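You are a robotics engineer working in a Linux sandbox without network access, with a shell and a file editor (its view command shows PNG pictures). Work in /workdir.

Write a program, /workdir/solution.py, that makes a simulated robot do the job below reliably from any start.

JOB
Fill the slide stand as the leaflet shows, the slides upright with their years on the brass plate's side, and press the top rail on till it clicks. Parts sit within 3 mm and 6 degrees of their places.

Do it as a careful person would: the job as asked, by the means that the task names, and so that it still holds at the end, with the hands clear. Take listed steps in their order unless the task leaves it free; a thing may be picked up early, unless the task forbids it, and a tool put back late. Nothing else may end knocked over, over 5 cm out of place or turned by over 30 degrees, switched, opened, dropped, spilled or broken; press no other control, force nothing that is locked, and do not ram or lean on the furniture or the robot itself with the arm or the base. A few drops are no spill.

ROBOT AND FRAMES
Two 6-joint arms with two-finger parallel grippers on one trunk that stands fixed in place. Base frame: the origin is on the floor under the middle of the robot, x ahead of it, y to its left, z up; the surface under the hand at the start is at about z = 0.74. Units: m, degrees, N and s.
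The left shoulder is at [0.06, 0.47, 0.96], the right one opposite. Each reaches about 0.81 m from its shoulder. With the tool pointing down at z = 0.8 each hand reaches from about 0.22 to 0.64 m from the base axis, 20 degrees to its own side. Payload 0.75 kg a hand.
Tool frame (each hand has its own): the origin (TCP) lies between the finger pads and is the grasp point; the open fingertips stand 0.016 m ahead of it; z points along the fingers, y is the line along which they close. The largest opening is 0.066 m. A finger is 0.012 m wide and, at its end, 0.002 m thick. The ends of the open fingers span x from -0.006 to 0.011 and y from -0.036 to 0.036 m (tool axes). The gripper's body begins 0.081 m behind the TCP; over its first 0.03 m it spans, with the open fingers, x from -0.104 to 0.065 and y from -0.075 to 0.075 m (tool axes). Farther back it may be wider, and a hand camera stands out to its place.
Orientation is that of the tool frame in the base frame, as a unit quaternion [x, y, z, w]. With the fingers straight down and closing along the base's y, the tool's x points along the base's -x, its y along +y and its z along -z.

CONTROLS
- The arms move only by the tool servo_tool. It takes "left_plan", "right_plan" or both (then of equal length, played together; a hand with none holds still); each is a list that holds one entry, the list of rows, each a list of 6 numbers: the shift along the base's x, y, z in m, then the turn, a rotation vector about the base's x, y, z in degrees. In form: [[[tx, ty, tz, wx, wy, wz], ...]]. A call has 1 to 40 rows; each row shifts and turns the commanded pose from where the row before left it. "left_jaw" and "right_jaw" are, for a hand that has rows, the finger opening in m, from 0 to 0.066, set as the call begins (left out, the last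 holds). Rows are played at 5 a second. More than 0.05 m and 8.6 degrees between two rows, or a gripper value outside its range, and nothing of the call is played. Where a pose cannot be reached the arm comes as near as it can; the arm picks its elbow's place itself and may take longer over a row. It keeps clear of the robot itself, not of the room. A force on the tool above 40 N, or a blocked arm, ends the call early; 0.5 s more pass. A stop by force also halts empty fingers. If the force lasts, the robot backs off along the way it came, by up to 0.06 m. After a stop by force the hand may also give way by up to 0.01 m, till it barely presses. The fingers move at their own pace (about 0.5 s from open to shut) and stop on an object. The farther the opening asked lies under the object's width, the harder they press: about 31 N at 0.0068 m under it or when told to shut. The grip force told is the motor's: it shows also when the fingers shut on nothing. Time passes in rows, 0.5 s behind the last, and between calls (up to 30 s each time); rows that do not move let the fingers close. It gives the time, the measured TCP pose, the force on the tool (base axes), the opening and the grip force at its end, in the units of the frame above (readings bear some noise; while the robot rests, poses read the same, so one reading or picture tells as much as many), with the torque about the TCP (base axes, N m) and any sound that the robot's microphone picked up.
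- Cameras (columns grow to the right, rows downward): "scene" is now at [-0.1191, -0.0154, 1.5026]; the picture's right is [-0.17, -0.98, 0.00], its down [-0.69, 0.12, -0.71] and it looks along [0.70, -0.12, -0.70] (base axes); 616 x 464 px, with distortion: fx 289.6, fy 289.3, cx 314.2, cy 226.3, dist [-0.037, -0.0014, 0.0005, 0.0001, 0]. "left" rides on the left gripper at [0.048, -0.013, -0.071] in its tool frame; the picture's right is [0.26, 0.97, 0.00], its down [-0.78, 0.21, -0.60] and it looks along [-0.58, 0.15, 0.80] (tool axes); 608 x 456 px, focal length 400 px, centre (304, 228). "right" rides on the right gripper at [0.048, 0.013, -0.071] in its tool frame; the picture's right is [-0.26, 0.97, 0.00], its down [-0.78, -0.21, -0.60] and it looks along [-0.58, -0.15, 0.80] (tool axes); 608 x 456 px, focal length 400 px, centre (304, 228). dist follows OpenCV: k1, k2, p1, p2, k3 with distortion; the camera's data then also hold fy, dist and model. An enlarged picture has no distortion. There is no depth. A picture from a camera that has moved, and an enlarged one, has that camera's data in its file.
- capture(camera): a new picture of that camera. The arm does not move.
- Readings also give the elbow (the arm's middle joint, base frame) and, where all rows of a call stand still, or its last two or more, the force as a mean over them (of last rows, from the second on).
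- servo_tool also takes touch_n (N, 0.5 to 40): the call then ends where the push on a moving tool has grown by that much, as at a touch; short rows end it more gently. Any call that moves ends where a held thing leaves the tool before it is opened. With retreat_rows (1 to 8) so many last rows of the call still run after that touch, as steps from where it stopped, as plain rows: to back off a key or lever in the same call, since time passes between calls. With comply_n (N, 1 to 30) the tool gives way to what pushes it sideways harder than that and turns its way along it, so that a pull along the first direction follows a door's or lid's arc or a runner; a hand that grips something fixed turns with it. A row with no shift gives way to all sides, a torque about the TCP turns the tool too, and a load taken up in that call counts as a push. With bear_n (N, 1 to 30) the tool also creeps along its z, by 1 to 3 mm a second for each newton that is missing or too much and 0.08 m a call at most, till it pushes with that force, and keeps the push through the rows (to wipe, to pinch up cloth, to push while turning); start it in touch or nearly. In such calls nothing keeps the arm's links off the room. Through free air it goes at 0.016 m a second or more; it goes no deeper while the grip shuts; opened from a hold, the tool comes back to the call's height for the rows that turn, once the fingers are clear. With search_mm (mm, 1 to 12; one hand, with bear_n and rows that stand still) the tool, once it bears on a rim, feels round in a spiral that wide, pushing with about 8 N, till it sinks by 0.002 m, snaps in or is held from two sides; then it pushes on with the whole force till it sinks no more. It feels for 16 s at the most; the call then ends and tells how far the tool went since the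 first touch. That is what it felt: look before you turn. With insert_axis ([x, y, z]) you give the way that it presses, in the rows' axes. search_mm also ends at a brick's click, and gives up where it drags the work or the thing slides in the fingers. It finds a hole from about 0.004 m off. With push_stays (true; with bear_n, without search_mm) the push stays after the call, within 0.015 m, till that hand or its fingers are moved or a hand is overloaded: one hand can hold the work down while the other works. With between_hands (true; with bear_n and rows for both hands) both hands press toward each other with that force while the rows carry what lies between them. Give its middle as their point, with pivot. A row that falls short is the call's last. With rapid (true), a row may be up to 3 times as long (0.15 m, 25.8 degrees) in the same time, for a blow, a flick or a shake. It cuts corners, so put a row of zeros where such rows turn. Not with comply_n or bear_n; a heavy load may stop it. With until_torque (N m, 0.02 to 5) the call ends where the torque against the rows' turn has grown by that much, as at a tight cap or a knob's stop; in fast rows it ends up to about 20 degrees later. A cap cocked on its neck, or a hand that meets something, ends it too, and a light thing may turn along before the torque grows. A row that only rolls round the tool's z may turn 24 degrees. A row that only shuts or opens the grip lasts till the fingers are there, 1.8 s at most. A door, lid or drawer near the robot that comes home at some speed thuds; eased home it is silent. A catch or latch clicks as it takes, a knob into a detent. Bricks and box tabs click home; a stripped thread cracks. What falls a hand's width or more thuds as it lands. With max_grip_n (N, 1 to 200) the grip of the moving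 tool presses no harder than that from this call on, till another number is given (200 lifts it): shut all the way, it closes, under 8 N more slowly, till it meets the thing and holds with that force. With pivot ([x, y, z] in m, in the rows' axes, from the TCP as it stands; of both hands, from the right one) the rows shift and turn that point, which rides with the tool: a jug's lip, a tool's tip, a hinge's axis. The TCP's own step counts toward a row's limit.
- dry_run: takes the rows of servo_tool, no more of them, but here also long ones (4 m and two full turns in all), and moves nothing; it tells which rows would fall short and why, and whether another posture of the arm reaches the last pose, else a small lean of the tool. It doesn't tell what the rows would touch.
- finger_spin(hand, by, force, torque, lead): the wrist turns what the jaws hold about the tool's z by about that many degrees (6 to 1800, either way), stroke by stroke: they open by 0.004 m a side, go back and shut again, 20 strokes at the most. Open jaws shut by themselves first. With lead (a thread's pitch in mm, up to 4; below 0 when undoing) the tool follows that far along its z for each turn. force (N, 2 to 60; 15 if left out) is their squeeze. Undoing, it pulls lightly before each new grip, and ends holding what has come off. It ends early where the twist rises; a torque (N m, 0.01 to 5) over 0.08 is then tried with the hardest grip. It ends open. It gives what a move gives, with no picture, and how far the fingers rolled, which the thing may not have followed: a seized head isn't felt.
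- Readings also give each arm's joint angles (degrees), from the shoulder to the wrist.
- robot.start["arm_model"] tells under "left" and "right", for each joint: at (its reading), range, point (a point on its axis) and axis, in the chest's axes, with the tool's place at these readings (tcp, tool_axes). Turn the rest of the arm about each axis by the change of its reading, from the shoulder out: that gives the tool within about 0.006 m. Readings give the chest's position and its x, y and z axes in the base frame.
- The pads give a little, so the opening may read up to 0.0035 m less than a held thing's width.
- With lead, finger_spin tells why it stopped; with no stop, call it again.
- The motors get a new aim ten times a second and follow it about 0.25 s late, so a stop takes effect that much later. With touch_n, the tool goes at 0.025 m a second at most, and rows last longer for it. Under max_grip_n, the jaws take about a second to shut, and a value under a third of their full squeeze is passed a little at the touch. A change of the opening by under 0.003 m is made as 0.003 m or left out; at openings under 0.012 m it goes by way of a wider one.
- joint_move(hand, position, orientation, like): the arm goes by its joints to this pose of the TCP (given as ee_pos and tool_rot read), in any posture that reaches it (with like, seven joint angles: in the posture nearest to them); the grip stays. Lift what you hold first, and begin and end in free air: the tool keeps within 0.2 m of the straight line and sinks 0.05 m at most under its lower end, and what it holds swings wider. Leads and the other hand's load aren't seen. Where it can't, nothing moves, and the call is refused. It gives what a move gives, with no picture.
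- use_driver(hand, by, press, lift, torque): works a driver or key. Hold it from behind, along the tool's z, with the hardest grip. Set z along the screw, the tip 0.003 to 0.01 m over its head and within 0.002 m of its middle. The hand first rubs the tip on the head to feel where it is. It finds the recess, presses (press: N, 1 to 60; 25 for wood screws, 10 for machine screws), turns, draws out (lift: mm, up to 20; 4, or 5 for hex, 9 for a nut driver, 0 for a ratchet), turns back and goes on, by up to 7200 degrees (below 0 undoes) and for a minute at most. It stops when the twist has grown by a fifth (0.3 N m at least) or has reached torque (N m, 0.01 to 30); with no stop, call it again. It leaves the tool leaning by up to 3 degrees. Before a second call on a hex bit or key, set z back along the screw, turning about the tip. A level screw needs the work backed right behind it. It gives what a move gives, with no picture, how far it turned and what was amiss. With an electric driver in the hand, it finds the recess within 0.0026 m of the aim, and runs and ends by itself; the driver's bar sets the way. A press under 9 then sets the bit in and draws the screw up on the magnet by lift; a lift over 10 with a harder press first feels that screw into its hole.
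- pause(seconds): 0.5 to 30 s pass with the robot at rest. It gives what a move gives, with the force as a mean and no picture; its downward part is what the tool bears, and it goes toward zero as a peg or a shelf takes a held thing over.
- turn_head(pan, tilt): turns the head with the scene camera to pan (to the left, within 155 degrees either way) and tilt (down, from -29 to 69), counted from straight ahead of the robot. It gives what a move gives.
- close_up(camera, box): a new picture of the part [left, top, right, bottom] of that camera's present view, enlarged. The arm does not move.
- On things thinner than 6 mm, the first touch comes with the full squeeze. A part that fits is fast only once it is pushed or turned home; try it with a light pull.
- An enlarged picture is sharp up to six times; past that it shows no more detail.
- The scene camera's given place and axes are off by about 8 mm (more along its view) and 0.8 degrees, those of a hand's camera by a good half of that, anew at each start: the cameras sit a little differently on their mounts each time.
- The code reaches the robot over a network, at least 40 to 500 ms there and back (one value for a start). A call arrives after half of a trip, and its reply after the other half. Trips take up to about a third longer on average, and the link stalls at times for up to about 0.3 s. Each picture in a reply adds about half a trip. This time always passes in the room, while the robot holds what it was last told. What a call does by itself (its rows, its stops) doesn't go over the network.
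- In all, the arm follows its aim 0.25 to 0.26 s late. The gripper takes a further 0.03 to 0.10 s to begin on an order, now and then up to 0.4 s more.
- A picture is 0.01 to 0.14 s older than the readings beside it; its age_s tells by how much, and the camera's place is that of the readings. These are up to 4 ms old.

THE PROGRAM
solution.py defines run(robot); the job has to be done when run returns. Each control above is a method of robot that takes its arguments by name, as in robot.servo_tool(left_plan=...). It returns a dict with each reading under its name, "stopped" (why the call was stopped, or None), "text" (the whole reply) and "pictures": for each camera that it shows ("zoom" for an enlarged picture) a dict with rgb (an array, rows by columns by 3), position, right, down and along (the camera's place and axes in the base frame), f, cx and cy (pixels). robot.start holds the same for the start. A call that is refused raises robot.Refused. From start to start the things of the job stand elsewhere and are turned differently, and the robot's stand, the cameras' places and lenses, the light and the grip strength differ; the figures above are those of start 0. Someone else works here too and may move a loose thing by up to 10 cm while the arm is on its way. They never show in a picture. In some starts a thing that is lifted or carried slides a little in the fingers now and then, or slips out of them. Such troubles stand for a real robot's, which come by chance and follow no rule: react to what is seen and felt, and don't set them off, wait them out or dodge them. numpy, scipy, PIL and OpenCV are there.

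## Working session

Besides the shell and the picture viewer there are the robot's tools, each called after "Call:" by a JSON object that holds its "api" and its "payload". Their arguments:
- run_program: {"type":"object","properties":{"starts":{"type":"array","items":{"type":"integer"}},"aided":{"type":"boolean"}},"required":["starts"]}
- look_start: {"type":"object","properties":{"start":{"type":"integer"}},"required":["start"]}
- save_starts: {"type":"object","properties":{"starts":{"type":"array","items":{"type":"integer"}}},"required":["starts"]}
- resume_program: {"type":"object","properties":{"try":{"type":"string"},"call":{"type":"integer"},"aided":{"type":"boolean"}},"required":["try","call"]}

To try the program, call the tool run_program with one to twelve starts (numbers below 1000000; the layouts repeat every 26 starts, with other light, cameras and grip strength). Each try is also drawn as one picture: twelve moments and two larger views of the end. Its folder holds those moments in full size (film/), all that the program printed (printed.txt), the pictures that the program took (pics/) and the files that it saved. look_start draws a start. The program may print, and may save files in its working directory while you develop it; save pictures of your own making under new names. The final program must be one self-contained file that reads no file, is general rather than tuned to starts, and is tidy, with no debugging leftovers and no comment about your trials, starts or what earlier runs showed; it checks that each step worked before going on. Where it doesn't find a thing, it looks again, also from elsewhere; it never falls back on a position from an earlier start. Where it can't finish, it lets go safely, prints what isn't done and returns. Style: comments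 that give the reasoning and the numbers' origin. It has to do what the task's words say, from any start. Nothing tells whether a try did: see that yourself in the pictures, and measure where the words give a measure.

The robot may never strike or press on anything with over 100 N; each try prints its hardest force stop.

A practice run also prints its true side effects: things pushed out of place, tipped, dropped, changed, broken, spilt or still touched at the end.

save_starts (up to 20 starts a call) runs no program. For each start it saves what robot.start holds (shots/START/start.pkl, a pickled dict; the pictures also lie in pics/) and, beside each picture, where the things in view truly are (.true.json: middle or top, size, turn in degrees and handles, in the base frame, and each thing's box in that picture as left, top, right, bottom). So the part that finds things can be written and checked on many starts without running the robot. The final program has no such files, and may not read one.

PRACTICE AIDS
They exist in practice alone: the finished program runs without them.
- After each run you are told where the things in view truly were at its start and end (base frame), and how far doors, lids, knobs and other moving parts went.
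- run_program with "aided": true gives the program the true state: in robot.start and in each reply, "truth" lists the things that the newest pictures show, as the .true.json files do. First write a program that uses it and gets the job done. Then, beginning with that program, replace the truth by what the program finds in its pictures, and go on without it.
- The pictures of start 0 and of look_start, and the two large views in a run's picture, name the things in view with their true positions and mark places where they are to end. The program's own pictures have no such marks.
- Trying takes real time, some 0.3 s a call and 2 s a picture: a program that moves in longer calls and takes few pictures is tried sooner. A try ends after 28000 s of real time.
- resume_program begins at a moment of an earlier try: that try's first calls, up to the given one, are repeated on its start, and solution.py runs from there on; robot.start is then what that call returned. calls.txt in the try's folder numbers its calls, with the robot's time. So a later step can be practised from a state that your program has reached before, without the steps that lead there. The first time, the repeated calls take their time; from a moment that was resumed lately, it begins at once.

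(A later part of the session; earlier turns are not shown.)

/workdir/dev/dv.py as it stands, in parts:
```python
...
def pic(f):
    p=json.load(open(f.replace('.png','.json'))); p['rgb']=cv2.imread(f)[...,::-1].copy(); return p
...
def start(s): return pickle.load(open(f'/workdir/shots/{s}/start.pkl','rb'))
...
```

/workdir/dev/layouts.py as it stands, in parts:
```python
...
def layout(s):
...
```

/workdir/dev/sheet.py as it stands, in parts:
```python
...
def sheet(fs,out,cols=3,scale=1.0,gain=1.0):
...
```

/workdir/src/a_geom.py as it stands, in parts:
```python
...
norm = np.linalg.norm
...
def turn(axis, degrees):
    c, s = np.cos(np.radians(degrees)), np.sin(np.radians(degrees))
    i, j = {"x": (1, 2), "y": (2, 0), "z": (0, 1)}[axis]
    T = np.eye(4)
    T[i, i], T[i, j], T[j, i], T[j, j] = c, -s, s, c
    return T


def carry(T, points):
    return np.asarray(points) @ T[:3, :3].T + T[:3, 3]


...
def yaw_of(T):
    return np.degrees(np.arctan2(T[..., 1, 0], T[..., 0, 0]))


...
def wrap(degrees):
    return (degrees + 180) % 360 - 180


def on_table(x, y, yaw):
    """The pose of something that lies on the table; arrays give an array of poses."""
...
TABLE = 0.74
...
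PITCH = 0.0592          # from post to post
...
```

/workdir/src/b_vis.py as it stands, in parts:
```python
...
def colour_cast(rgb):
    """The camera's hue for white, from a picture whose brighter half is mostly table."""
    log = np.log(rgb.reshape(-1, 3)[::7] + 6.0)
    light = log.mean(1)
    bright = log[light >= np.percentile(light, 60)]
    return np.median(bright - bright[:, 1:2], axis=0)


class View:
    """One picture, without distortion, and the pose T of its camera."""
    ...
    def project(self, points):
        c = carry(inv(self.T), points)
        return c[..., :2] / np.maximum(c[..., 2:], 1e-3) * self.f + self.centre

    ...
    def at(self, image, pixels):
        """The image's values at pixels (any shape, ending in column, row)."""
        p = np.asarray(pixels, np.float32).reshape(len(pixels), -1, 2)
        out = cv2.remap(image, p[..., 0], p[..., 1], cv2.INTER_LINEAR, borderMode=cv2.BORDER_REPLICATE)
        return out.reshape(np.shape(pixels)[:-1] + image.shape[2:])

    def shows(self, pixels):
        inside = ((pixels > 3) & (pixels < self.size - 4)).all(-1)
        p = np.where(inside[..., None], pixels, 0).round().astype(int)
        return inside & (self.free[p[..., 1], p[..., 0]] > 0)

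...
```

```bash
cd /workdir; cat src/f_job.py; cat dev/aid.py dev/e6.py dev/e7.py dev/dv.py dev/layouts.py dev/build.py
```

```text
# --------------------------------------------------------------------------------------
# The job
# --------------------------------------------------------------------------------------
# The leaflet, seen from the brass plate: 1972 (red), 1974 (yellow) and 1975 (blue) from left to
# right below, then 1979 (green), 1981 (white) and 1984 (purple) above them.
SLOT = {c: shift(PITCH * (i % 3 - 1), 0, BASE_TOP + SIDE * (i // 3 + 0.5)) for i, c in enumerate(COLOURS)}
MOUTH = {c: at_height(SLOT[c], POST_TOP + SIDE / 2) for c in COLOURS}     # about to enter its grooves
SLIDE_TILTS = (0, 10, 20, 30, 38)


def back_off(T, distance):
    """Tool pose T drawn back between straight up and along the fingers."""
    way = UP - T[:3, 2]
    return shift(*distance * way / norm(way)) @ T


class Job:
    def __init__(self, robot):
        self.link = Link(robot)
        self.arms = [Arm(self.link, side) for side in SHOULDER]
        self.stand = Thing("stand", STAND, None, STAND_BULK)
        self.rail = Thing("rail", RAIL, None, RAIL_BULK)
        self.holders = []
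        self.slides = {c: Thing(c, SLIDE[c], None) for c in COLOURS}
        self.seat = {}          # colour: holder
        self.placed = []        # colours in the stand
        self.capped = False

    # ---- what stands where -------------------------------------------------------------

    def group(self, thing):
        """A thing with all that sits in it."""
        if thing is self.stand:
            return [thing] + [self.slides[c] for c in self.placed] + [self.rail] * self.capped
        return [thing] + [self.slides[c] for c in self.seat if self.seat[c] is thing]

    def relocate(self, thing, T):
        motion = T @ inv(thing.T)
        for member in self.group(thing):
            member.T = motion @ member.T

    def obstacles(self, *but):
        return [t for t in [self.stand, *self.holders] + [self.rail] * (not self.capped) if t not in but]

    def around(self, *but):
        return [member for t in self.obstacles(*but) for member in self.group(t)]

    def other(self, arm):
        return self.arms[1 - self.arms.index(arm)]

    def park(self, *arms):
        for arm in arms:
            if norm(arm.read[:3, 3] - arm.home[:3, 3]) > 0.04:
                arm.travel(arm.home)

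    def sight(self, arm, thing, mm=7.0, degrees=3.0):
        """One picture that tells the arm where it is relative to the thing."""
        view = arm.look()
        if not arm.locate(view, self.group(thing), self.around(thing), mm, degrees):
            raise Trouble(f"the {thing.name} is not where it was")
        return view

    # ---- taking hold, and sliding things over the table --------------------------------

    def take(self, arm, thing, target, opening, squeeze, width):
        """Grips at target, after a look from afar and one from just above it."""
        self.park(self.other(arm))
        arm.travel(back_off(target, 0.075), jaw=OPEN)
        self.sight(arm, thing)
        arm.settle(back_off(target, 0.034), 0.003)
        self.sight(arm, thing, 3, 1.5)
        arm.settle(target, 0.002, jaw=opening)
        if abs(arm.grip(squeeze) - width) > 0.004:
            self.let_go(arm)
            raise Trouble(f"the grip on the {thing.name} failed")

    def let_go(self, arm, opening=0.045):
        arm.grip(max(opening, min(arm.reading("width") + 0.012, OPEN)))
        arm.glide(back_off(arm.true, 0.055), step=0.015)

    def shove(self, thing, grips, width, penalty, is_done):
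        """Slides a thing over the table, with as many fresh grips as the arms' reach calls for,
        to where the penalty is least."""
        for _ in range(8):
            if is_done(thing.T):
                return
            path = Floor(thing, self.obstacles(thing), grips).way(penalty)
            if path is None or len(path) < 2:
                break
            best = (0, None, None, 0)
            for arm, (G, drawback) in itertools.product(self.arms, grips):
                T = path @ G
                room = np.minimum(arm.slack(T) - 0.006, body_clearance(T, self.obstacles(thing)) - 0.015)
                steps = int(np.cumprod(room > 0).sum())
                if steps > 1 and arm.slack(back_off(T[0], 0.034)) > 0.006 and body_clearance(T[0], [thing]) > 0.015:
                    merit = (steps + 6 * (steps == len(path))) / (1 + 0.25 * drawback) + 100 * min(room[:steps].min(), 0.02)
                    best = max(best, (merit, arm, G, steps), key=lambda b: b[0])
            _, arm, G, steps = best
            if arm is None:
                break
            trace("shove", thing, arm, G, path, steps)
            self.take(arm, thing, path[0] @ G, 0.042, 0, width)
            self.drag(arm, thing, path[:steps], G)
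        if not is_done(thing.T):
            raise Trouble(f"the {thing.name} cannot be slid to where it is needed")

    def drag(self, arm, thing, path, G):
        # A few mm of lift take some of the weight off the table, but leave no height to fall.
        error = gap(arm.true, arm.read)
        tools = [nudge(shift(z=0.004) @ T @ G, -error) for T in path]
        poses = [arm.aim]
        for T in tools:
            poses += route(arm.side, poses[-1], T, 0.013, 4.5)
        arm.play(poses[1:] + [shift(z=-0.004) @ poses[-1]], touching=True)
        self.relocate(thing, flattened(nudge(arm.read, error) @ inv(G)))
        self.let_go(arm)
        # The thing may have twisted in the jaws. What the picture shows of shift and yaw is put
        # down to the thing, the rest to the arm.
        view, tool = arm.look(), arm.true
        fit = fit_wide(view, self.group(thing), self.around(thing), tool, spread(6, [2.5, 2.5, 7]))
        trace("after drag", view, fit)
        if not fit.good(0.55):
            raise Trouble(f"lost sight of the {thing.name}")
        seen = fit.motion @ thing.T
        self.relocate(thing, flattened(seen @ G @ pose(G[:3, :3].T)) @ shift(*-G[:2, 3], 0))
        arm.learn(thing.T @ inv(seen) @ tool)

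    # ---- the work place ----------------------------------------------------------------

    def slide_options(self, colour, stand):
        """(arm, grip, spare reach) for each way to bring a slide to the stand at poses `stand`."""
        options, slide = [], self.slides[colour]
        still = Thing("stand", STAND, on_table(0, 0, 0), STAND_BULK)
        for arm, G in itertools.product(self.arms, map(slide_grip, SLIDE_TILTS)):
            taking = slide.T @ G
            spare = arm.slack(np.array([taking, shift(z=0.025) @ taking])).min() + 0.015
            if spare > 0.015:
                spare = np.minimum(spare, arm.slack(stand @ shift(z=0.02) @ MOUTH[colour] @ G))
                options.append((arm, G, np.minimum(spare, body_clearance(still.T @ inv(stand) @ taking, [still]))))
        return options

    def ease(self, stand):
        """The spare reach for the most awkward of the slides that are still to go in."""
        return np.min([np.max([np.full(stand.shape[:-2], -1.0)] + [o[2] for o in self.slide_options(c, stand)], axis=0)
                       for c in self.seat], axis=0)

    def bring_stand(self):
        """The two shoulders are 0.94 m apart, so the stand has to be close before the robot for
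        both hands to reach into it. It is slid there, and the rail out of its way first."""
        def penalty(P):
            cost = np.full(len(P), np.inf)
            near = (P[:, 0, 3] < 0.46) & (np.abs(P[:, 1, 3]) < 0.2)
            if near.any():
                cost[near] = 40 * np.maximum(0.035 - self.ease(P[near]), 0)
            return cost

        if self.ease(self.stand.T) > 0.02:
            return
        path = Floor(self.stand, self.holders, POST_GRIPS).way(penalty)
        if path is None:
            raise Trouble("there is no room to bring the stand within reach")
        self.ready_rail(path)
        self.shove(self.stand, POST_GRIPS, 0.0125, penalty, lambda T: self.ease(T) > 0.02)

    # ---- slides ------------------------------------------------------------------------

    def fetch_slide(self, colour):
        options = self.slide_options(colour, self.stand.T)
        if not options:
            raise Trouble(f"the {colour} slide is out of reach")
        # Of the ways with reach to spare, the one nearest to 20 degrees of tilt gives the best view.
        arm, G, spare = max(options, key=lambda o: min(o[2], 0.035) - abs(lean_of(o[1]) - 160) / 5000)
        trace("slide", colour, arm, G, spare)
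        self.take(arm, self.seat[colour], self.slides[colour].T @ G, 0.064, 0.044, SIDE - 0.001)
        held = inv(arm.true) @ self.slides[colour].T
        del self.seat[colour]
        arm.move_by(z=0.028, step=0.007)
        return arm, held

    def sight_slide(self, arm, slide, held, target):
        """One picture of the held slide and the stand. Returns the slide's pose in the hand, and
        in the frame of the target."""
        view = arm.look()
        slide.T = arm.true @ held
        pivot = shift(z=SIDE / 2 - 0.008)       # it turns in the jaws about the line of closing
        fit = fit_near([view], [slide], self.group(self.stand), slide.T @ pivot, spread(1.5, [3, 1.5, 1.5]))
        if not fit.good(0.8):
            fit = max(fit, fit_wide(view, [slide], self.group(self.stand), slide.T @ pivot, spread(3, [8, 4, 3])),
                      key=lambda f: f.score)
        trace("held", view, fit)
        if not fit.good(0.55):
            raise Trouble(f"the {slide.name} slide is not seen in the hand")
        slide.T = fit.motion @ slide.T
        held = inv(arm.true) @ slide.T
        view.hide(slide)
        if not arm.locate(view, self.group(self.stand), self.around(self.stand)):
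            raise Trouble("the stand is not where it was")
        slide.T = arm.true @ held
        return held, gap(inv(target) @ slide.T, np.eye(4))

    def feed(self, arm, slide, held, mouth):
        """Lowers the held slide into the grooves under mouth, which take it within 2.5 mm."""
        arm.travel(shift(z=0.03) @ mouth @ inv(held))
        held, off = self.sight_slide(arm, slide, held, mouth)
        for _ in range(6):
            arm.settle(shift(z=0.006) @ mouth @ inv(held))
            held, off = self.sight_slide(arm, slide, held, mouth)
            trace("over", off)
            if np.abs(off[:2]).max() > 0.0013 or norm(off[3:]) > np.radians(2):
                continue
            arm.glide(shift(z=-0.012) @ mouth @ inv(held), step=0.005)
            held, off = self.sight_slide(arm, slide, held, mouth)
            trace("in", off)
            if off[2] < -0.006 and np.abs(off[:2]).max() < 0.0025:
                # On till the fingertips are 3 mm above the posts.
                tips = min(carry(arm.true, p.corners)[:, 2].min() for p in finger_parts(SIDE))
                arm.move_by(z=TABLE + POST_TOP + 0.003 - tips, step=0.006)
                return
        raise Trouble(f"the {slide.name} slide does not go into its grooves")

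    def vantage(self, arm, point, azimuths, distance, things):
        """A tool pose that shows the point between the open fingers, from one of the azimuths."""
        poses = np.array([shift(*point) @ turn("z", azimuth + 90) @ turn("x", tilt) @ turn("z", 90) @ pose(DOWN)
                          @ shift(*-distance * arm.mount[:3, 2] - arm.mount[:3, 3])
                          for azimuth in azimuths for tilt in (0, 12, 24)])
        room = np.minimum(arm.slack(poses), body_clearance(poses, things) - 0.02)
        roll = np.abs(posture(arm.side, poses)[1][5] - posture(arm.side, arm.read)[1][5])
        return poses[np.argmax(np.minimum(room, 0.02) - roll / 20000)]

    def fill(self, colour):
        slide = self.slides[colour]
        arm, held = self.fetch_slide(colour)
        self.feed(arm, slide, held, self.stand.T @ MOUTH[colour])
        arm.grip(0.06)
        arm.move_by(z=0.025, jaw=OPEN)
        slide.T = self.stand.T @ SLOT[colour]
        self.placed.append(colour)
        faces = yaw_of(self.stand.T) + np.array([-90, 90])
        arm.glide(self.vantage(arm, slide.T[:3, 3], faces, 0.27, self.obstacles()))
        view = self.sight(arm, self.stand)
        fit = fit_near([view], [slide], [t for t in self.group(self.stand) if t is not slide], slide.T, spread(1, 1))
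        trace("seated", view, fit)

    # ---- the rail ----------------------------------------------------------------------

    def capping_options(self, stand):
        """(arm, grip, place on the stand, merit) for each grip with which the rail can be put on."""
        options = []
        for arm, (G, drawback) in itertools.product(self.arms, CAPPING_GRIPS):
            caps = np.array([stand @ CAP @ turn("z", spin) for spin in (0, 180)])
            spare = arm.slack(shift(z=0.035) @ caps @ G)
            if spare.max() > 0.012:
                options.append((arm, G, caps[spare.argmax()], min(spare.max(), 0.03) - drawback / 200))
        return options

    def capping_merits(self, options, rail, stand):
        """Per option and rail pose, the least of its merit and the room there is for taking the rail."""
        things = [*self.holders, Thing("stand", STAND, stand, STAND_BULK)]
        merits = np.array([np.minimum(merit, arm.slack(rail @ G)) for arm, G, _, merit in options])
        for merit, (_, G, _, _) in zip(merits, options):
            worth = (merit > 0) & (merit > merits.max(0) - 0.008)
            merit[worth] = np.minimum(merit[worth], body_clearance(rail[worth] @ G, things) - 0.005)
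            merit[~worth] = np.minimum(merit[~worth], 0)
        return merits

    def ready_rail(self, path):
        """Slides the rail off the stand's path, to where a hand can take it near its middle."""
        def gap_to_path(P):
            points = P[..., None, :3, 3] + np.linspace(-0.1, 0.1, 9)[:, None] * P[..., None, :3, 0]
            return np.min([(np.abs(carry(inv(T), points)[..., :2]) - STAND_BULK[0][:2]).max(-1).min(-1)
                           for T in path], axis=0) - RAIL_BULK[0][1]

        def ease(P):
            return self.capping_merits(options, P, path[-1]).max(0)

        def penalty(P):
            cost = np.where(gap_to_path(P) > 0.03, 0, np.inf)
            if np.any(cost == 0):
                cost[cost == 0] = 40 * np.maximum(0.02 - ease(P[cost == 0]), 0)
            return cost

        def is_done(T):
            if len(path) > 1:
                return gap_to_path(T) > 0.018
            return ease(T[None]) > 0.008

        options = self.capping_options(path[-1])
        self.shove(self.rail, RAIL_GRIPS, 0.02, penalty, is_done)

    def cap(self):
        self.ready_rail([self.stand.T])
        options = self.capping_options(self.stand.T)
        arm, G, cap, _ = options[self.capping_merits(options, self.rail.T[None], self.stand.T).argmax()]
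        trace("cap", arm, G)
        self.take(arm, self.rail, self.rail.T @ G, 0.042, 0, 0.02)
        held = inv(G)
        arm.move_by(z=0.02)
        arm.travel(shift(z=0.035) @ cap @ G)
        watcher = self.other(arm)
        own, others = (np.degrees(np.arctan2(*(SHOULDER[a.side] - cap[:3, 3])[1::-1])) for a in (watcher, arm))
        sides = yaw_of(self.stand.T) + np.array([-135, -120, -105, -90, -75, -60, -45, 45, 60, 75, 90, 105, 120, 135])
        sides = sorted(sides, key=lambda a: abs(wrap(a - own)) + 2 * max(100 - abs(wrap(a - others)), 0))[:3]
        watcher.travel(self.vantage(watcher, cap[:3, 3], sides, 0.29, self.obstacles(self.rail)), jaw=OPEN)
        return arm, held, cap

    def put_back(self):
        """Slides the finished stand, by its rail, to where it stood."""
        def misses(P):
            return (norm(P[..., :2, 3] - self.origin[:2, 3], axis=-1) / 0.05,
                    np.abs(wrap(yaw_of(P) - yaw_of(self.origin))) / 30)

        # The task allows 5 cm and 30 degrees; 3 cm and 18 degrees leave room for what is mis-seen.
        self.shove(self.stand, CAPPED_GRIPS, 0.02, lambda P: 5 * np.hypot(*misses(P)), lambda T: max(misses(T)) < 0.6)
import pickle, time
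np.set_printoptions(precision=4,suppress=True,linewidth=170)
def mmdeg(d): return np.r_[d[:3]*1e3,np.degrees(d[3:])].round(1)
TRUTH={}
def take_truth(r):
    for t in r.get('truth') or []:
        n=t['name']
        if 'framed' in n: n=n.split()[0]
        elif n=='slide stand': n='stand'
        elif n=='top rail': n='rail'
        else: continue
        TRUTH[n]=t
_call=Link.call
NCALL=[0]
def call(self,control,**a):
    r=_call(self,control,**a); take_truth(r); NCALL[0]+=1
    with open('texts.txt','a') as f: f.write(f'--- {NCALL[0]} {control} '+str({k:(len(v[0]) if k.endswith('plan') else v) for k,v in a.items()})+'\n'+r['text']+'\n')
    if control not in('capture','close_up'):
        t=r['text'].lower()
        for w in ('thud','click','sound','crack','heard'):
            if w in t: print('   SOUND',NCALL[0],[l for l in t.split('\n') if w in l][0][:200]); break
        if r['stopped']: print('   STOP',NCALL[0],r['stopped'][:200])
    return r
Link.call=call
NOV=[0]
def overlay(v,things,others=(),tag=''):
    im=(255*(v.rgb/255.)**(1/1.3)).astype(np.uint8)[...,::-1].copy()
    P,N,S=outline(v,things,others,step=3.0); U=v.project(P)
    for u in U[v.shows(U)].round().astype(int): im[u[1],u[0]]=(0,255,0)
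    cv2.putText(im,f'{NOV[0]} c{NCALL[0]} {tag}',(4,16),0,0.5,(0,0,255),1)
    cv2.imwrite(f'ov_{NOV[0]:03d}.png',im); NOV[0]+=1
def true_survey(job):
    job.link.call('capture',camera='scene'); T=TRUTH
    job.stand.T=on_table(*T['stand']['centre'][:2],T['stand']['yaw'])
    job.rail.T=on_table(*T['rail']['centre'][:2],T['rail']['yaw'])
    job.holders=[]; job.seat={}
    for h,cs in (('left',('blue','purple','yellow')),('right',('white','red','green'))):
        p=(np.array(T[cs[2]]['centre'])+(np.array(T[cs[0]]['centre'])+T[cs[1]]['centre'])/2)/2
        H=Thing('holder',HOLDER,on_table(*p[:2],T[cs[0]]['yaw']),HOLDER_BULK); job.holders.append(H)
        for c,S in zip(cs,SEATS): job.slides[c].T=H.T@S; job.seat[c]=H
def trace(tag,*a):
    if isinstance(a[0],View):
        v,f=a[:2]; moved=[Thing(t.name,t.parts,f.motion@t.T) for t in f.things]
        print(f'{NCALL[0]:3d} ov{NOV[0]} {tag} {f.things[0].name} {f.share:.2f}/{f.points}',mmdeg(f.d)); overlay(v,moved,f.others,tag)
    elif tag=='shove':
        th,arm,G,path,steps=a; print(f'{NCALL[0]:3d} shove',th.name,arm.side,'x',G[0,3].round(3),'z-axis',G[:3,2].round(2),'y-axis',G[:3,1].round(2),f'{steps}/{len(path)}',path[0][:2,3],round(yaw_of(path[0])),'->',path[steps-1][:2,3],round(yaw_of(path[steps-1])))
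    else:
        print(f'{NCALL[0]:3d}',tag,*[x.side if isinstance(x,Arm) else mmdeg(x) if np.shape(x)==(6,) else (x[:3,3].round(3),x[:3,2].round(2)) if np.shape(x)==(4,4) else np.round(x,3) if isinstance(x,float) else x for x in a])
def show(a,tag=''):
    print(NCALL[0],tag,'t',a.link.now['time_s'],'true',a.true[:3,3],'read-cmd',mmdeg(gap(a.read,a.command)),'F',a.reading('force'),'w',a.reading('width'),a.reading('finger_force'))
def tr(link,*names):
    link.call('capture',camera='scene')
    for n in names: t=TRUTH[n]; print('   truth',n,t['centre'],t['yaw'],t.get('tilt'))
def run(robot):
    job=Job(robot); take_truth(robot.start)
    job.park(*job.arms)
    print('mount',[a.find_mount() for a in job.arms])
    true_survey(job)
    try:
        job.bring_stand(); tr(job.link,'stand','rail'); print('believed',job.stand.T[:2,3],yaw_of(job.stand.T),job.rail.T[:2,3],yaw_of(job.rail.T))
        for c in COLOURS: job.fill(c)
        arm,held,cap=job.cap()
        pickle.dump(dict(stand=job.stand.T,cap=cap,held=held,side=arm.side,arms=[{k:v for k,v in a.__dict__.items() if k!='link'} for a in job.arms]),open('state.pkl','wb'))
        print('calls',NCALL[0])
        job.rail.T=arm.true@held
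        for a in job.arms:
            v=a.look(); overlay(v,job.group(job.stand)+[job.rail])
    except Trouble as e: print('TROUBLE',e)
def zoom(link,v,points):
    u=v.project(points); lo,hi=u.min(0),u.max(0); half=max((hi-lo)/v.size)*v.size/2
    mid=np.clip((lo+hi)/2,half,v.size-half)
    return link.call('close_up',camera='scene',box=[int(round(x)) for x in (*(mid-half),*(mid+half))])['pictures']['zoom']
def run(robot):
    job=Job(robot); take_truth(robot.start); link=job.link
    job.park(*job.arms)
    link.call('turn_head',pan=0,tilt=52)
    p=link.call('capture',camera='scene')['pictures']['scene']; v=View(p,np.zeros(3))
    zoom(link,v,np.array([(x,y,TABLE) for x in ROOM[:,0] for y in ROOM[:,1]]))
    T=TRUTH
    ps=[np.array(T['stand']['centre']),np.array(T['rail']['centre'])]+[(np.array(T[a]['centre'])+T[b]['centre'])/2 for a,b in (('yellow','blue'),('green','red'))]
    for c,r in zip(ps,(0.14,0.12,0.12,0.12)):
        zoom(link,v,c+r*np.vstack([np.eye(3),-np.eye(3)])*[1,1,0.7])
import json,glob,pickle,time,sys
for _f in sorted(glob.glob('/workdir/src/[a-y]_*.py')): exec(compile(open(_f).read(),_f,'exec'))
from layouts import layout
np.set_printoptions(precision=4,suppress=True,linewidth=170)
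def pic(f):
    p=json.load(open(f.replace('.png','.json'))); p['rgb']=cv2.imread(f)[...,::-1].copy(); return p
def rp(run,i): return pic(glob.glob(f'/workdir/runs/{run}*/pics/{i:03d}_*.png')[0])
def start(s): return pickle.load(open(f'/workdir/shots/{s}/start.pkl','rb'))
def mmdeg(d): return np.r_[d[:3]*1e3,np.degrees(d[3:])].round(2)
def overlay(v,things,others=(),gain=1.3):
    im=(255*(v.rgb/255.)**(1/gain)).astype(np.uint8)[...,::-1].copy()
    P,N,S=outline(v,things,others,step=3.0); U=v.project(P)
    for u in U[v.shows(U)].round().astype(int): im[u[1],u[0]]=(0,255,0)
    return im[:456,:608]
def grid(ims,c=3,s=1,out='/workdir/pics/s.png'):
    ims=[cv2.resize(i,None,fx=s,fy=s,interpolation=cv2.INTER_AREA) if s!=1 else i for i in ims]
    while len(ims)%c: ims.append(np.zeros_like(ims[0]))
    cv2.imwrite(out,np.vstack([np.hstack(ims[i:i+c]) for i in range(0,len(ims),c)]))
import json, numpy as np
def layout(s):
    T={}
    for c in ['scene','left','right']:
        for t in json.load(open(f'/workdir/shots/{s%26}/pics/000_{c}.true.json'))['things']:
            n=t['name']
            if 'framed' in n: n=n.split()[0]
            elif n=='slide stand': n='stand'
            elif n=='top rail': n='rail'
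            else: continue
            T[n]=(np.array(t['centre']),t['yaw'])
    for h,(a,b,c) in dict(HL=('yellow','blue','purple'),HR=('green','white','red')).items():
        p=(T[a][0]+(T[b][0]+T[c][0])/2)/2; p[2]=0.749
        T[h]=(p,T[a][1])
    return T
import sys,glob
fs=sorted(glob.glob('/workdir/src/[a-z]_*.py'))
if len(sys.argv)>1 and sys.argv[1].startswith('upto='): fs=[f for f in fs if f.split('/')[-1][0]<=sys.argv[1][5]]; sys.argv.pop(1)
open('/workdir/solution.py','w').write(''.join(open(f).read() for f in fs)+''.join('\n\n'+open('/workdir/dev/'+a).read() for a in sys.argv[1:]))
```

```bash
cd /workdir; ls -la --time-style=full-iso runs/011_start0 runs/011_start0/pics; cat dev/sheet.py; for d in runs/011*; do stat -c '%y %n' $d/printed.txt; done; cat runs/011_start0/pics/*zoom*.json | head -60
```

```text
runs/011_start0:
total 904
drwxr-xr-x  4 agent agent   4096 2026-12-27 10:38:38.700955599 +0000 .
drwxr-xr-x 25 agent agent   4096 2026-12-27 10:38:46.472955250 +0000 ..
-rw-r--r--  1 agent agent    157 1970-01-01 00:00:00.000000000 +0000 calls.txt
drwxr-xr-x  2 agent agent   4096 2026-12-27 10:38:38.684955599 +0000 film
-rw-r--r--  1 agent agent 838802 1970-01-01 00:00:00.000000000 +0000 film.png
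drwxr-xr-x  2 agent agent   4096 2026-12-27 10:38:33.653243156 +0000 pics
-rw-r--r--  1 agent agent      0 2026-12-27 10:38:23.323004320 +0000 printed.txt
-rw-r--r--  1 agent agent  59760 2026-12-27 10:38:22.781991074 +0000 solution.py
-rw-r--r--  1 agent agent   3005 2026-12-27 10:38:33.668955825 +0000 texts.txt

runs/011_start0/pics:
total 3588
drwxr-xr-x 2 agent agent   4096 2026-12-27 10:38:33.653243156 +0000 .
drwxr-xr-x 4 agent agent   4096 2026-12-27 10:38:38.700955599 +0000 ..
-rw-r--r-- 1 agent agent    197 1970-01-01 00:00:00.000000000 +0000 000_left.json
-rw-r--r-- 1 agent agent 426636 1970-01-01 00:00:00.000000000 +0000 000_left.png
-rw-r--r-- 1 agent agent    200 1970-01-01 00:00:00.000000000 +0000 000_right.json
-rw-r--r-- 1 agent agent 339661 1970-01-01 00:00:00.000000000 +0000 000_right.png
-rw-r--r-- 1 agent agent    279 1970-01-01 00:00:00.000000000 +0000 000_scene.json
-rw-r--r-- 1 agent agent 428274 1970-01-01 00:00:00.000000000 +0000 000_scene.png
-rw-r--r-- 1 agent agent    275 1970-01-01 00:00:00.000000000 +0000 005_scene.json
-rw-r--r-- 1 agent agent 414079 1970-01-01 00:00:00.000000000 +0000 005_scene.png
-rw-r--r-- 1 agent agent    197 1970-01-01 00:00:00.000000000 +0000 006_zoom.json
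-rw-r--r-- 1 agent agent 410341 1970-01-01 00:00:00.000000000 +0000 006_zoom.png
-rw-r--r-- 1 agent agent    197 1970-01-01 00:00:00.000000000 +0000 007_zoom.json
-rw-r--r-- 1 agent agent 396213 1970-01-01 00:00:00.000000000 +0000 007_zoom.png
-rw-r--r-- 1 agent agent    197 1970-01-01 00:00:00.000000000 +0000 008_zoom.json
-rw-r--r-- 1 agent agent 387386 1970-01-01 00:00:00.000000000 +0000 008_zoom.png
-rw-r--r-- 1 agent agent    199 1970-01-01 00:00:00.000000000 +0000 009_zoom.json
-rw-r--r-- 1 agent agent 406353 1970-01-01 00:00:00.000000000 +0000 009_zoom.png
-rw-r--r-- 1 agent agent    200 1970-01-01 00:00:00.000000000 +0000 010_zoom.json
-rw-r--r-- 1 agent agent 401245 1970-01-01 00:00:00.000000000 +0000 010_zoom.png
import sys,glob
from PIL import Image, ImageDraw
def sheet(fs,out,cols=3,scale=1.0,gain=1.0):
    w,h=int(616*scale),int(464*scale)
    W=Image.new('RGB',(w*min(cols,len(fs)),h*((len(fs)+cols-1)//cols)))
    for i,f in enumerate(fs):
        im=Image.open(f).convert('RGB')
        if gain!=1: im=im.point(lambda v:int(255*(v/255)**(1/gain)))
        if scale!=1: im=im.resize((int(im.width*scale),int(im.height*scale)),Image.LANCZOS)
        ImageDraw.Draw(im).text((4,4),f.split('/')[-1],fill=(255,0,0))
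        W.paste(im,((i%cols)*w,(i//cols)*h))
    W.save(out)
if __name__=='__main__':
    run=sys.argv[1]; o=dict(a.split('=') for a in sys.argv[2:] if '=' in a); ids=[a for a in sys.argv[2:] if '=' not in a]
    d=glob.glob(f'/workdir/runs/{run}*')[0]
    fs=sorted(glob.glob(d+'/pics/*.png'),key=lambda f:int(f.split('/')[-1].split('_')[0]))
    num=lambda f:int(f.split('/')[-1].split('_')[0])
    if ids:
        keep=[]
        for a in ids:
            lo,hi=(a.split('-')+[a])[:2]
            keep+=[f for f in fs if int(lo)<=num(f)<=int(hi)]
        fs=keep
    else: fs=[f for f in fs if num(f)>0]
    sheet(fs,'/workdir/pics/s.png',int(o.get('c',3)),float(o.get('s',1)),float(o.get('g',1)))
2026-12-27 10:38:23.323004320 +0000 runs/011_start0/printed.txt
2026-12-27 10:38:01.696957260 +0000 runs/011_start1/printed.txt
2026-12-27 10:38:02.048957245 +0000 runs/011_start12/printed.txt
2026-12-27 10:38:42.256955439 +0000 runs/011_start14/printed.txt
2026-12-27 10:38:45.692573058 +0000 runs/011_start17/printed.txt
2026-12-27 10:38:23.468956283 +0000 runs/011_start2/printed.txt
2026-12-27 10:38:47.035074945 +0000 runs/011_start21/printed.txt
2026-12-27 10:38:23.233256444 +0000 runs/011_start23/printed.txt
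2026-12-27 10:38:03.096957198 +0000 runs/011_start3/printed.txt
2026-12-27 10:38:00.858040771 +0000 runs/011_start5/printed.txt
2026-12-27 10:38:45.906388373 +0000 runs/011_start7/printed.txt
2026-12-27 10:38:23.948956261 +0000 runs/011_start9/printed.txt
{"position": [-0.1255, -0.0001, 1.4912], "right": [-0.0011, -1.0, 0.0], "down": [-0.7888, 0.0009, -0.6146], "along": [0.6146, -0.0007, -0.7888], "f": 454.5, "cx": 310.1, "cy": 216.9, "age_s": 0.05}{"position": [-0.1255, -0.0001, 1.4912], "right": [-0.0011, -1.0, 0.0], "down": [-0.7888, 0.0009, -0.6146], "along": [0.6146, -0.0007, -0.7888], "f": 2108.6, "cx": 49.6, "cy": 522.5, "age_s": 0.04}{"position": [-0.1255, -0.0001, 1.4912], "right": [-0.0011, -1.0, 0.0], "down": [-0.7888, 0.0009, -0.6146], "along": [0.6146, -0.0007, -0.7888], "f": 1959.0, "cx": 61.1, "cy": 35.8, "age_s": 0.043}{"position": [-0.1255, -0.0001, 1.4912], "right": [-0.0011, -1.0, 0.0], "down": [-0.7888, 0.0009, -0.6146], "along": [0.6146, -0.0007, -0.7888], "f": 2217.3, "cx": 728.3, "cy": 241.4, "age_s": 0.047}{"position": [-0.1255, -0.0001, 1.4912], "right": [-0.0011, -1.0, 0.0], "down": [-0.7888, 0.0009, -0.6146], "along": [0.6146, -0.0007, -0.7888], "f": 2488.8, "cx": -634.5, "cy": 481.6, "age_s": 0.037}
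```

```bash
cd /workdir/dev; python3 -c "
from sheet import sheet
sheet([f'/workdir/runs/011_start{s}/pics/006_zoom.png' for s in (0,1,2,3,5,7,9,12,14)],'/workdir/pics/s.png',3,1.0)
sheet([f'/workdir/runs/011_start{s}/pics/{i:03d}_zoom.png' for s in (0,17,21) for i in (7,8,9)],'/workdir/pics/s2.png',3,1.0)
"
```

```text
(no output)
```

View /workdir/pics/s.png

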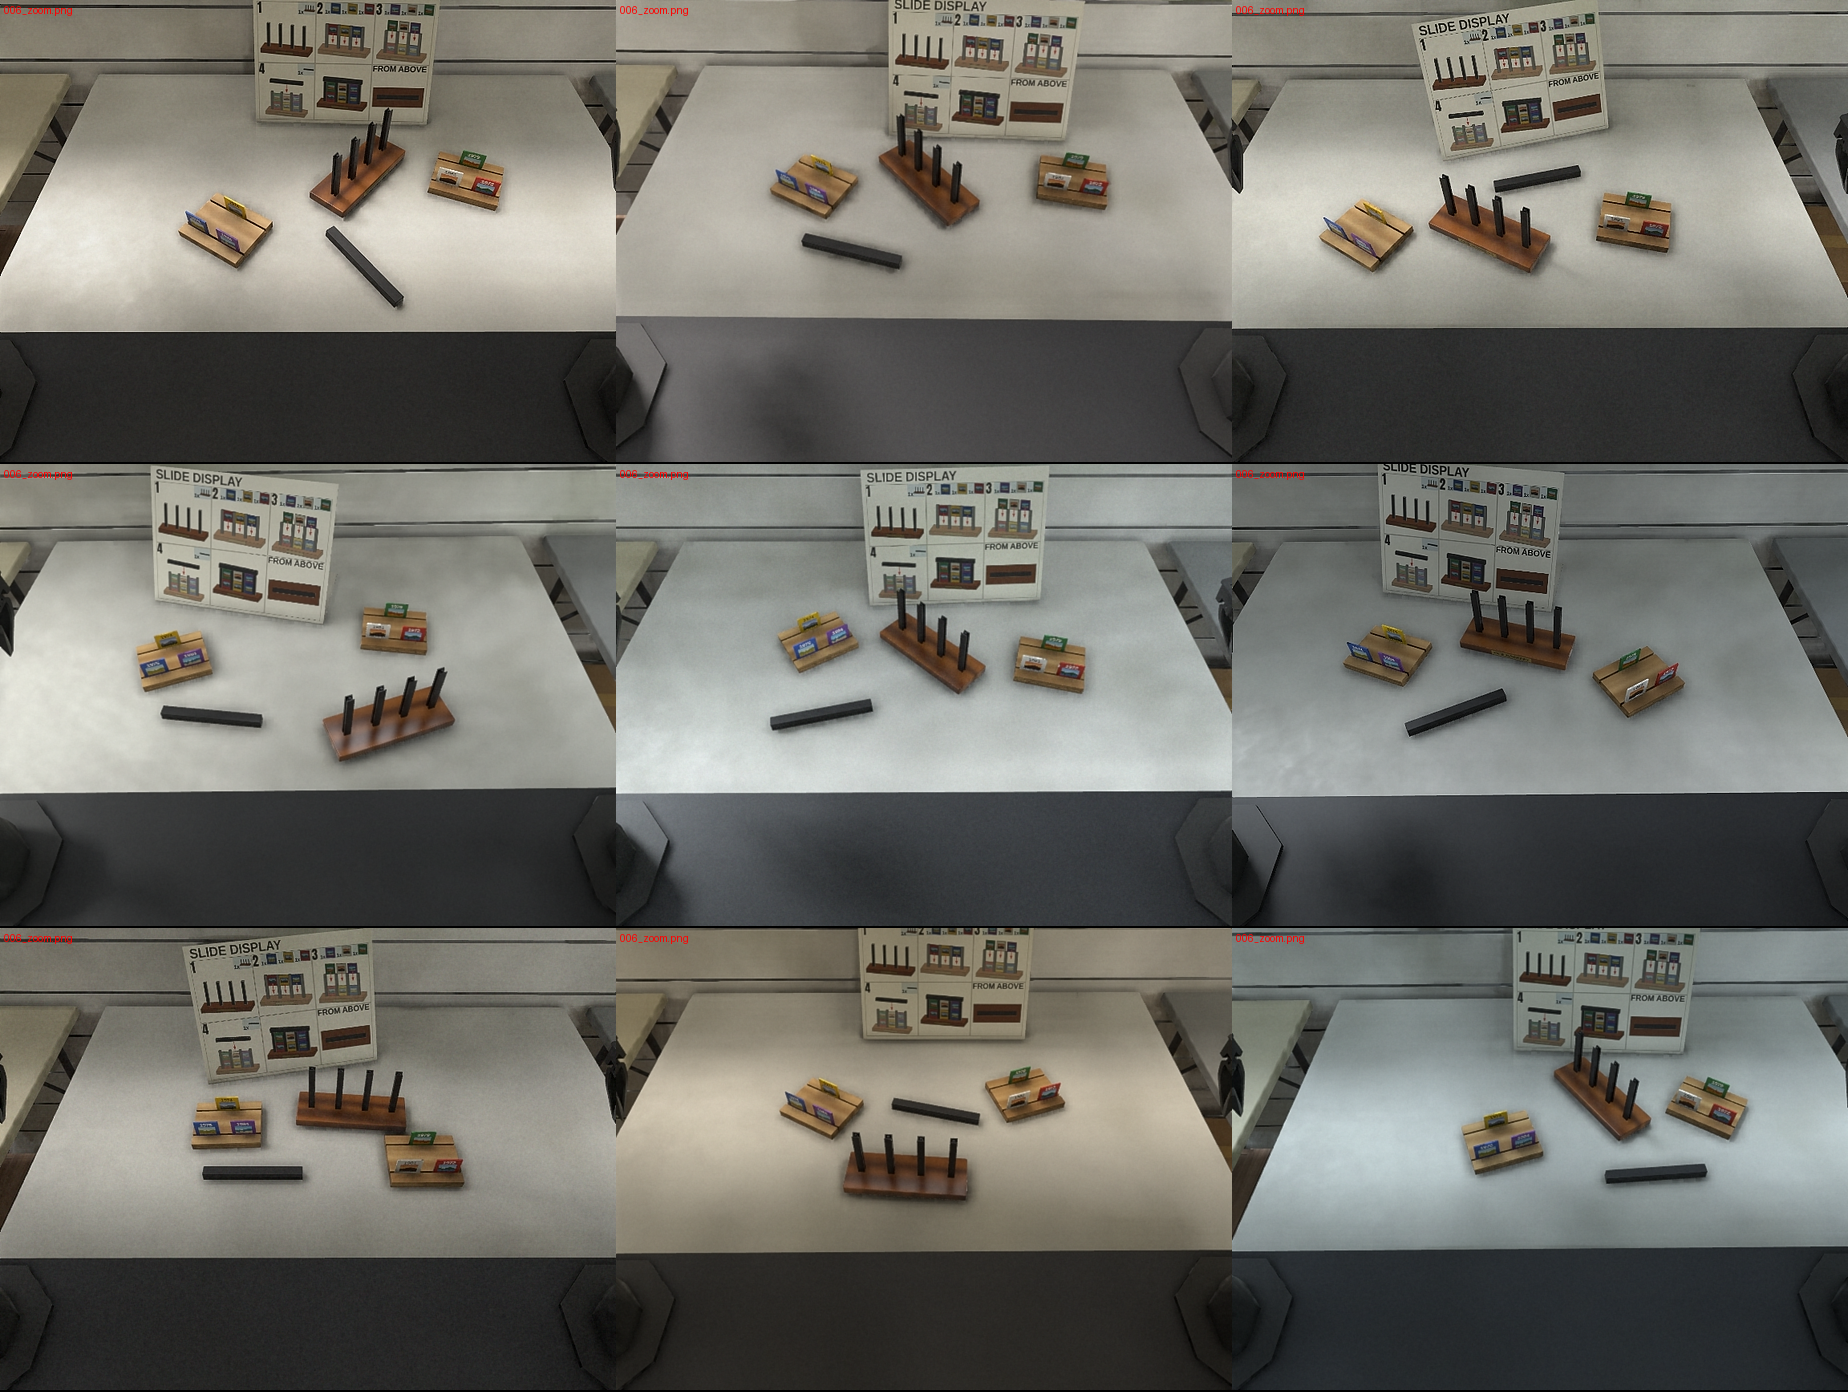

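View /workdir/pics/s2.png

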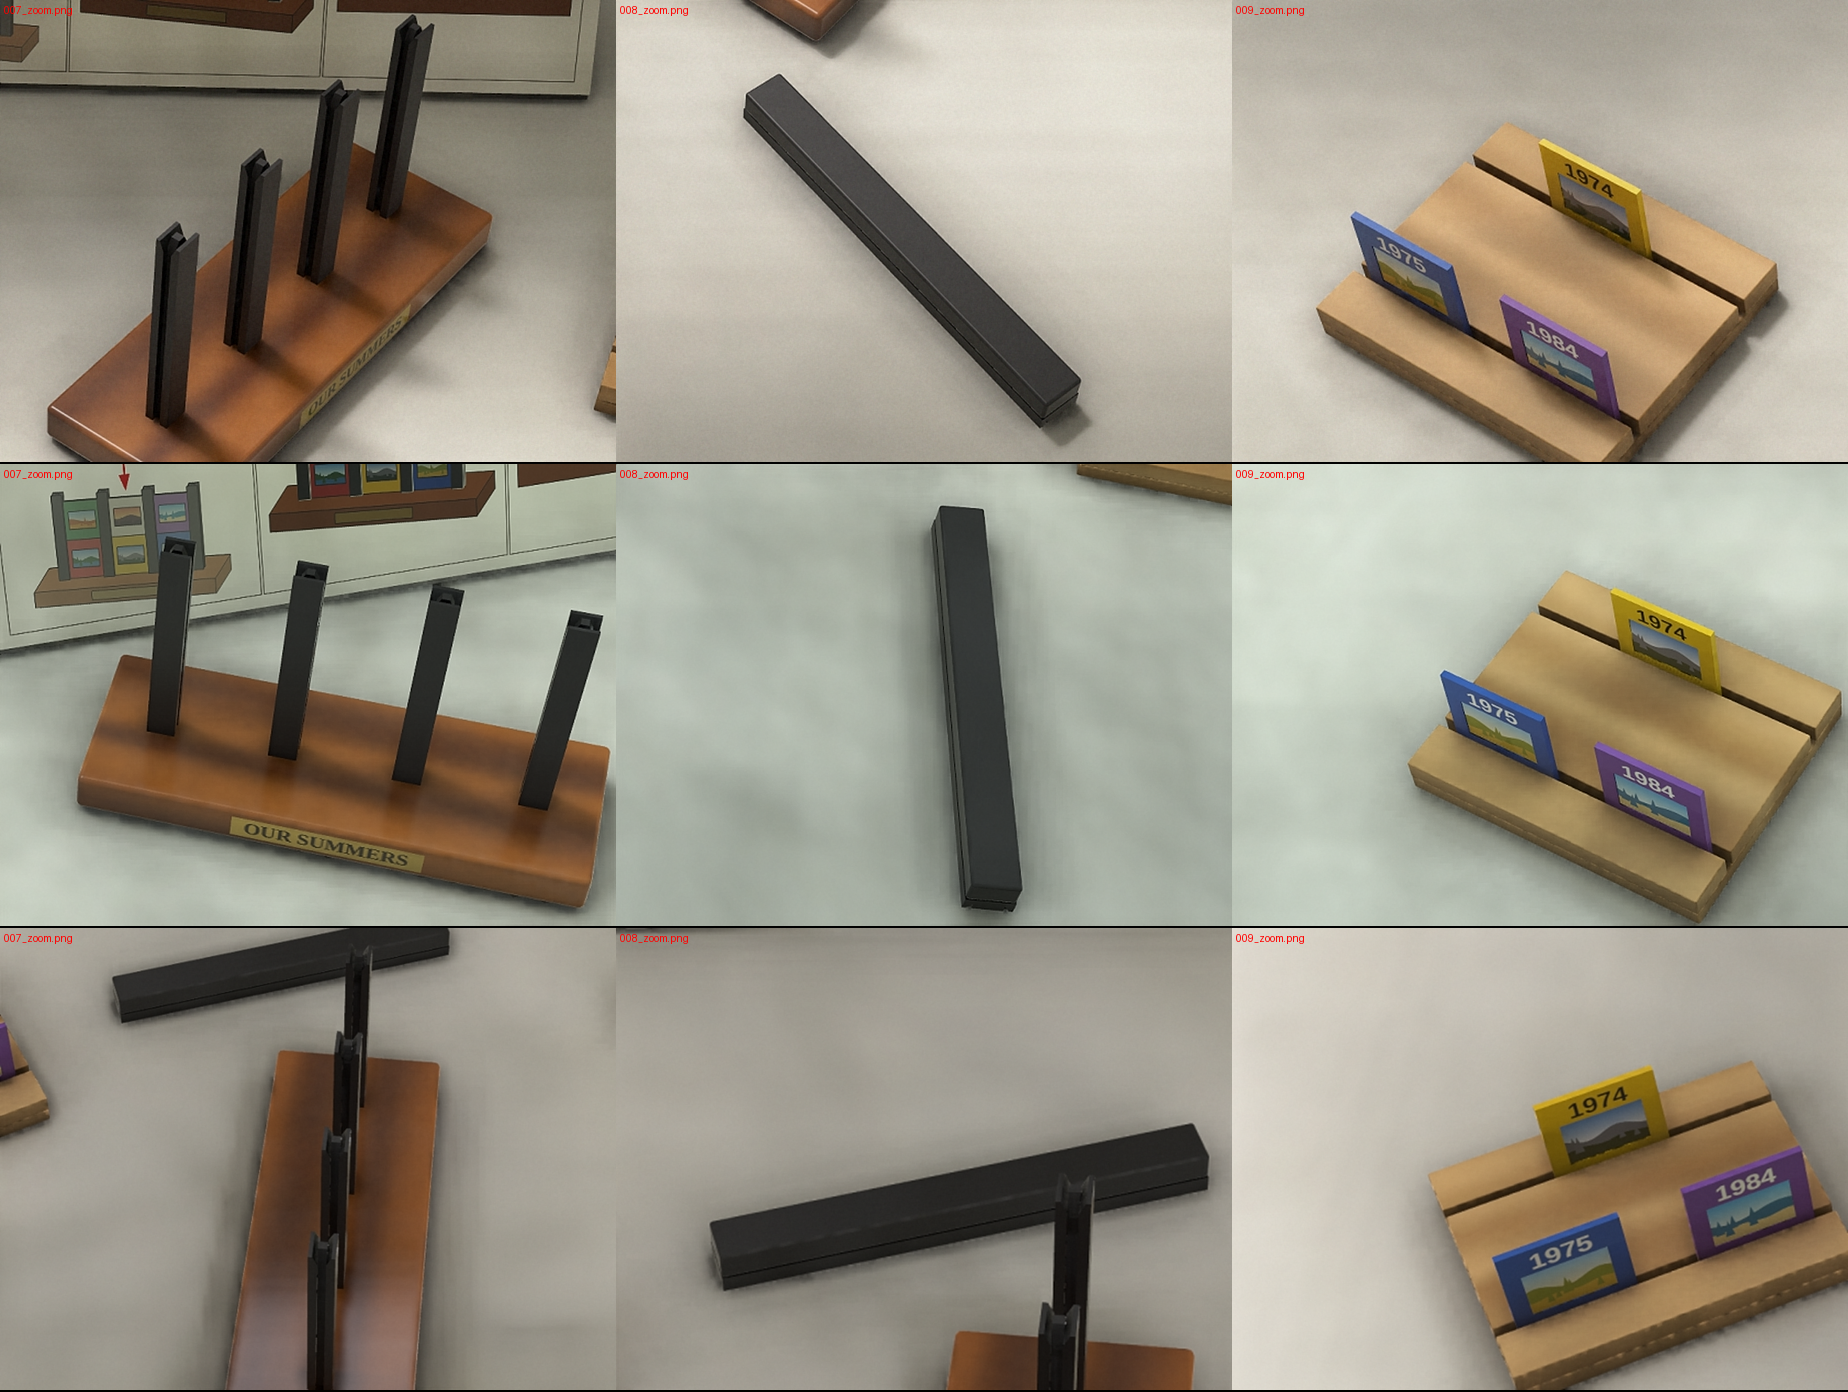

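```bash
cd /workdir; cat > src/e_scene.py <<'EOF'


# --------------------------------------------------------------------------------------
# The survey with the head camera
# --------------------------------------------------------------------------------------
FIELD = np.array([[0.1, -0.62], [0.9, 0.62]])   # the part of the table's plane that is searched
CELL = 0.004


def lattice(xs, ys, zs):
    return np.array(list(itertools.product(xs, ys, zs)), float)


def rim(x, y, z):
    """Points round a rectangle with half sizes x and y, 2 cm apart."""
    xs, ys = (np.linspace(-a, a, 2 + int(a / 0.01)) for a in (x, y))
    return np.vstack([lattice(xs, (-y, y), [z]), lattice((-x, x), ys, [z])])


# What is expected at points of each thing: (kind of surface, weight, points).
PATTERN = {
    "stand": [("dark wood", 1, rim(0.11, 0.035, 0.02)), ("wood", -0.5, rim(0.138, 0.063, 0.012)),
              ("black", 0.7, lattice(PITCH * np.array([-1.5, -0.5, 0.5, 1.5]), [0], (0.05, 0.085, 0.12)))],
    "holder": [("light wood", 0.6, rim(0.064, 0.052, 0.016)), ("light wood", 0.6, rim(0.04, 0.012, 0.016)),
               ("wood", -0.6, rim(0.088, 0.076, 0.012))],
    "rail": [("black", 1.2, lattice(np.linspace(-0.094, 0.094, 17), (-0.003, 0.003), [0.012])),
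             ("bare", 0.6, rim(0.116, 0.026, 0.012))],
}


def surfaces(view):
    """Per kind of surface, how much each pixel looks like it (0 to 1). The table is the
    brightest thing on it, so closing the picture's dark spots leaves the light that falls there."""
    span = int(0.17 * view.f)
    shade = cv2.morphologyEx(view.light, cv2.MORPH_CLOSE, np.ones((span, span))) - view.light
    red, blue = np.moveaxis(view.hue, 2, 0)
    wood = np.clip((red - blue - 0.1) / 0.25, 0, 1) * (blue < 0.05)
    reddish = np.clip((red + 0.4 * blue - 0.12) / 0.12, 0, 1)
    black = np.clip((shade - 0.35) / 0.5, 0, 1) * np.clip((0.35 - norm(view.hue, axis=2)) / 0.15, 0, 1)
    return {"wood": wood, "dark wood": wood * reddish, "light wood": wood * (1 - reddish), "black": black,
            "bare": np.clip((0.6 - shade) / 0.3, 0, 1) * (1 - wood)}


def likely_places(view, pattern, count, margin=36):
    """The poses on the table at which a pattern matches best, no two within 4 cm."""
    kinds, (xs, ys) = surfaces(view), (np.arange(*ends, CELL) for ends in FIELD.T)
    layers = []
    for kind, weight, points in pattern:
        for z in np.unique(points[:, 2]):
            pixels = view.project(np.stack(np.meshgrid(xs, ys, TABLE + z, indexing="ij"), -1)[:, :, 0])
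            plan = view.at(kinds[kind].astype(np.float32), pixels) * view.shows(pixels) * weight / len(points)
            layers.append((np.pad(plan, margin), points[points[:, 2] == z]))
    yaws = np.arange(0, 180, 4)
    match = np.zeros((len(yaws), len(xs), len(ys)), np.float32)
    for total, yaw in zip(match, yaws):
        for plan, points in layers:
            for i, j in (carry(turn("z", yaw), points)[:, :2] / CELL).round().astype(int) + margin:
                total += plan[i:i + len(xs), j:j + len(ys)]
    match[:, (xs < 0.22) | (xs > 0.8)] = -9
    places = []
    for _ in range(count):
        k, i, j = np.unravel_index(match.argmax(), match.shape)
        places.append((on_table(xs[i], ys[j], yaws[k]), match[k, i, j]))
        match[:, np.hypot(xs[:, None] - xs[i], ys - ys[j]) < 0.04] = -9
    return places
EOF
cd dev; cat > t4.py <<'EOF'
from dv import *
for s in range(26):
    d=glob.glob(f'/workdir/runs/011_start{s}/pics')
    L=layout(s)
    if d: p=pic(d[0]+'/006_zoom.png')
    else: p=start(s)['pictures']['scene']
    v=View(p,colour_cast(p['rgb'])); t=time.time(); out=f'{s:2d} {"Z" if d else "-"} '
    for n,keys in (('stand',['stand']),('rail',['rail']),('holder',['HL','HR'])):
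        P=likely_places(v,PATTERN[n],len(keys)+1)
        for T,m in P:
            k=min(keys,key=lambda k:norm(L[k][0][:2]-T[:2,3]))
            out+=f'{n[0]} {m:.2f} {norm(L[k][0][:2]-T[:2,3])*1e3:3.0f} {wrap(2*(yaw_of(T)-L[k][1]))/2:3.0f} | '
    print(out,round(time.time()-t,1))
EOF
python3 t4.py
```

```text
Traceback (most recent call last):
  File "/workdir/dev/t4.py", line 9, in <module>
    P=likely_places(v,PATTERN[n],len(keys)+1)
  File "/workdir/src/e_scene.py", line 58, in likely_places
    total += plan[i:i + len(xs), j:j + len(ys)]
ValueError: operands could not be broadcast together with shapes (200,310) (0,310) (200,310) 
```

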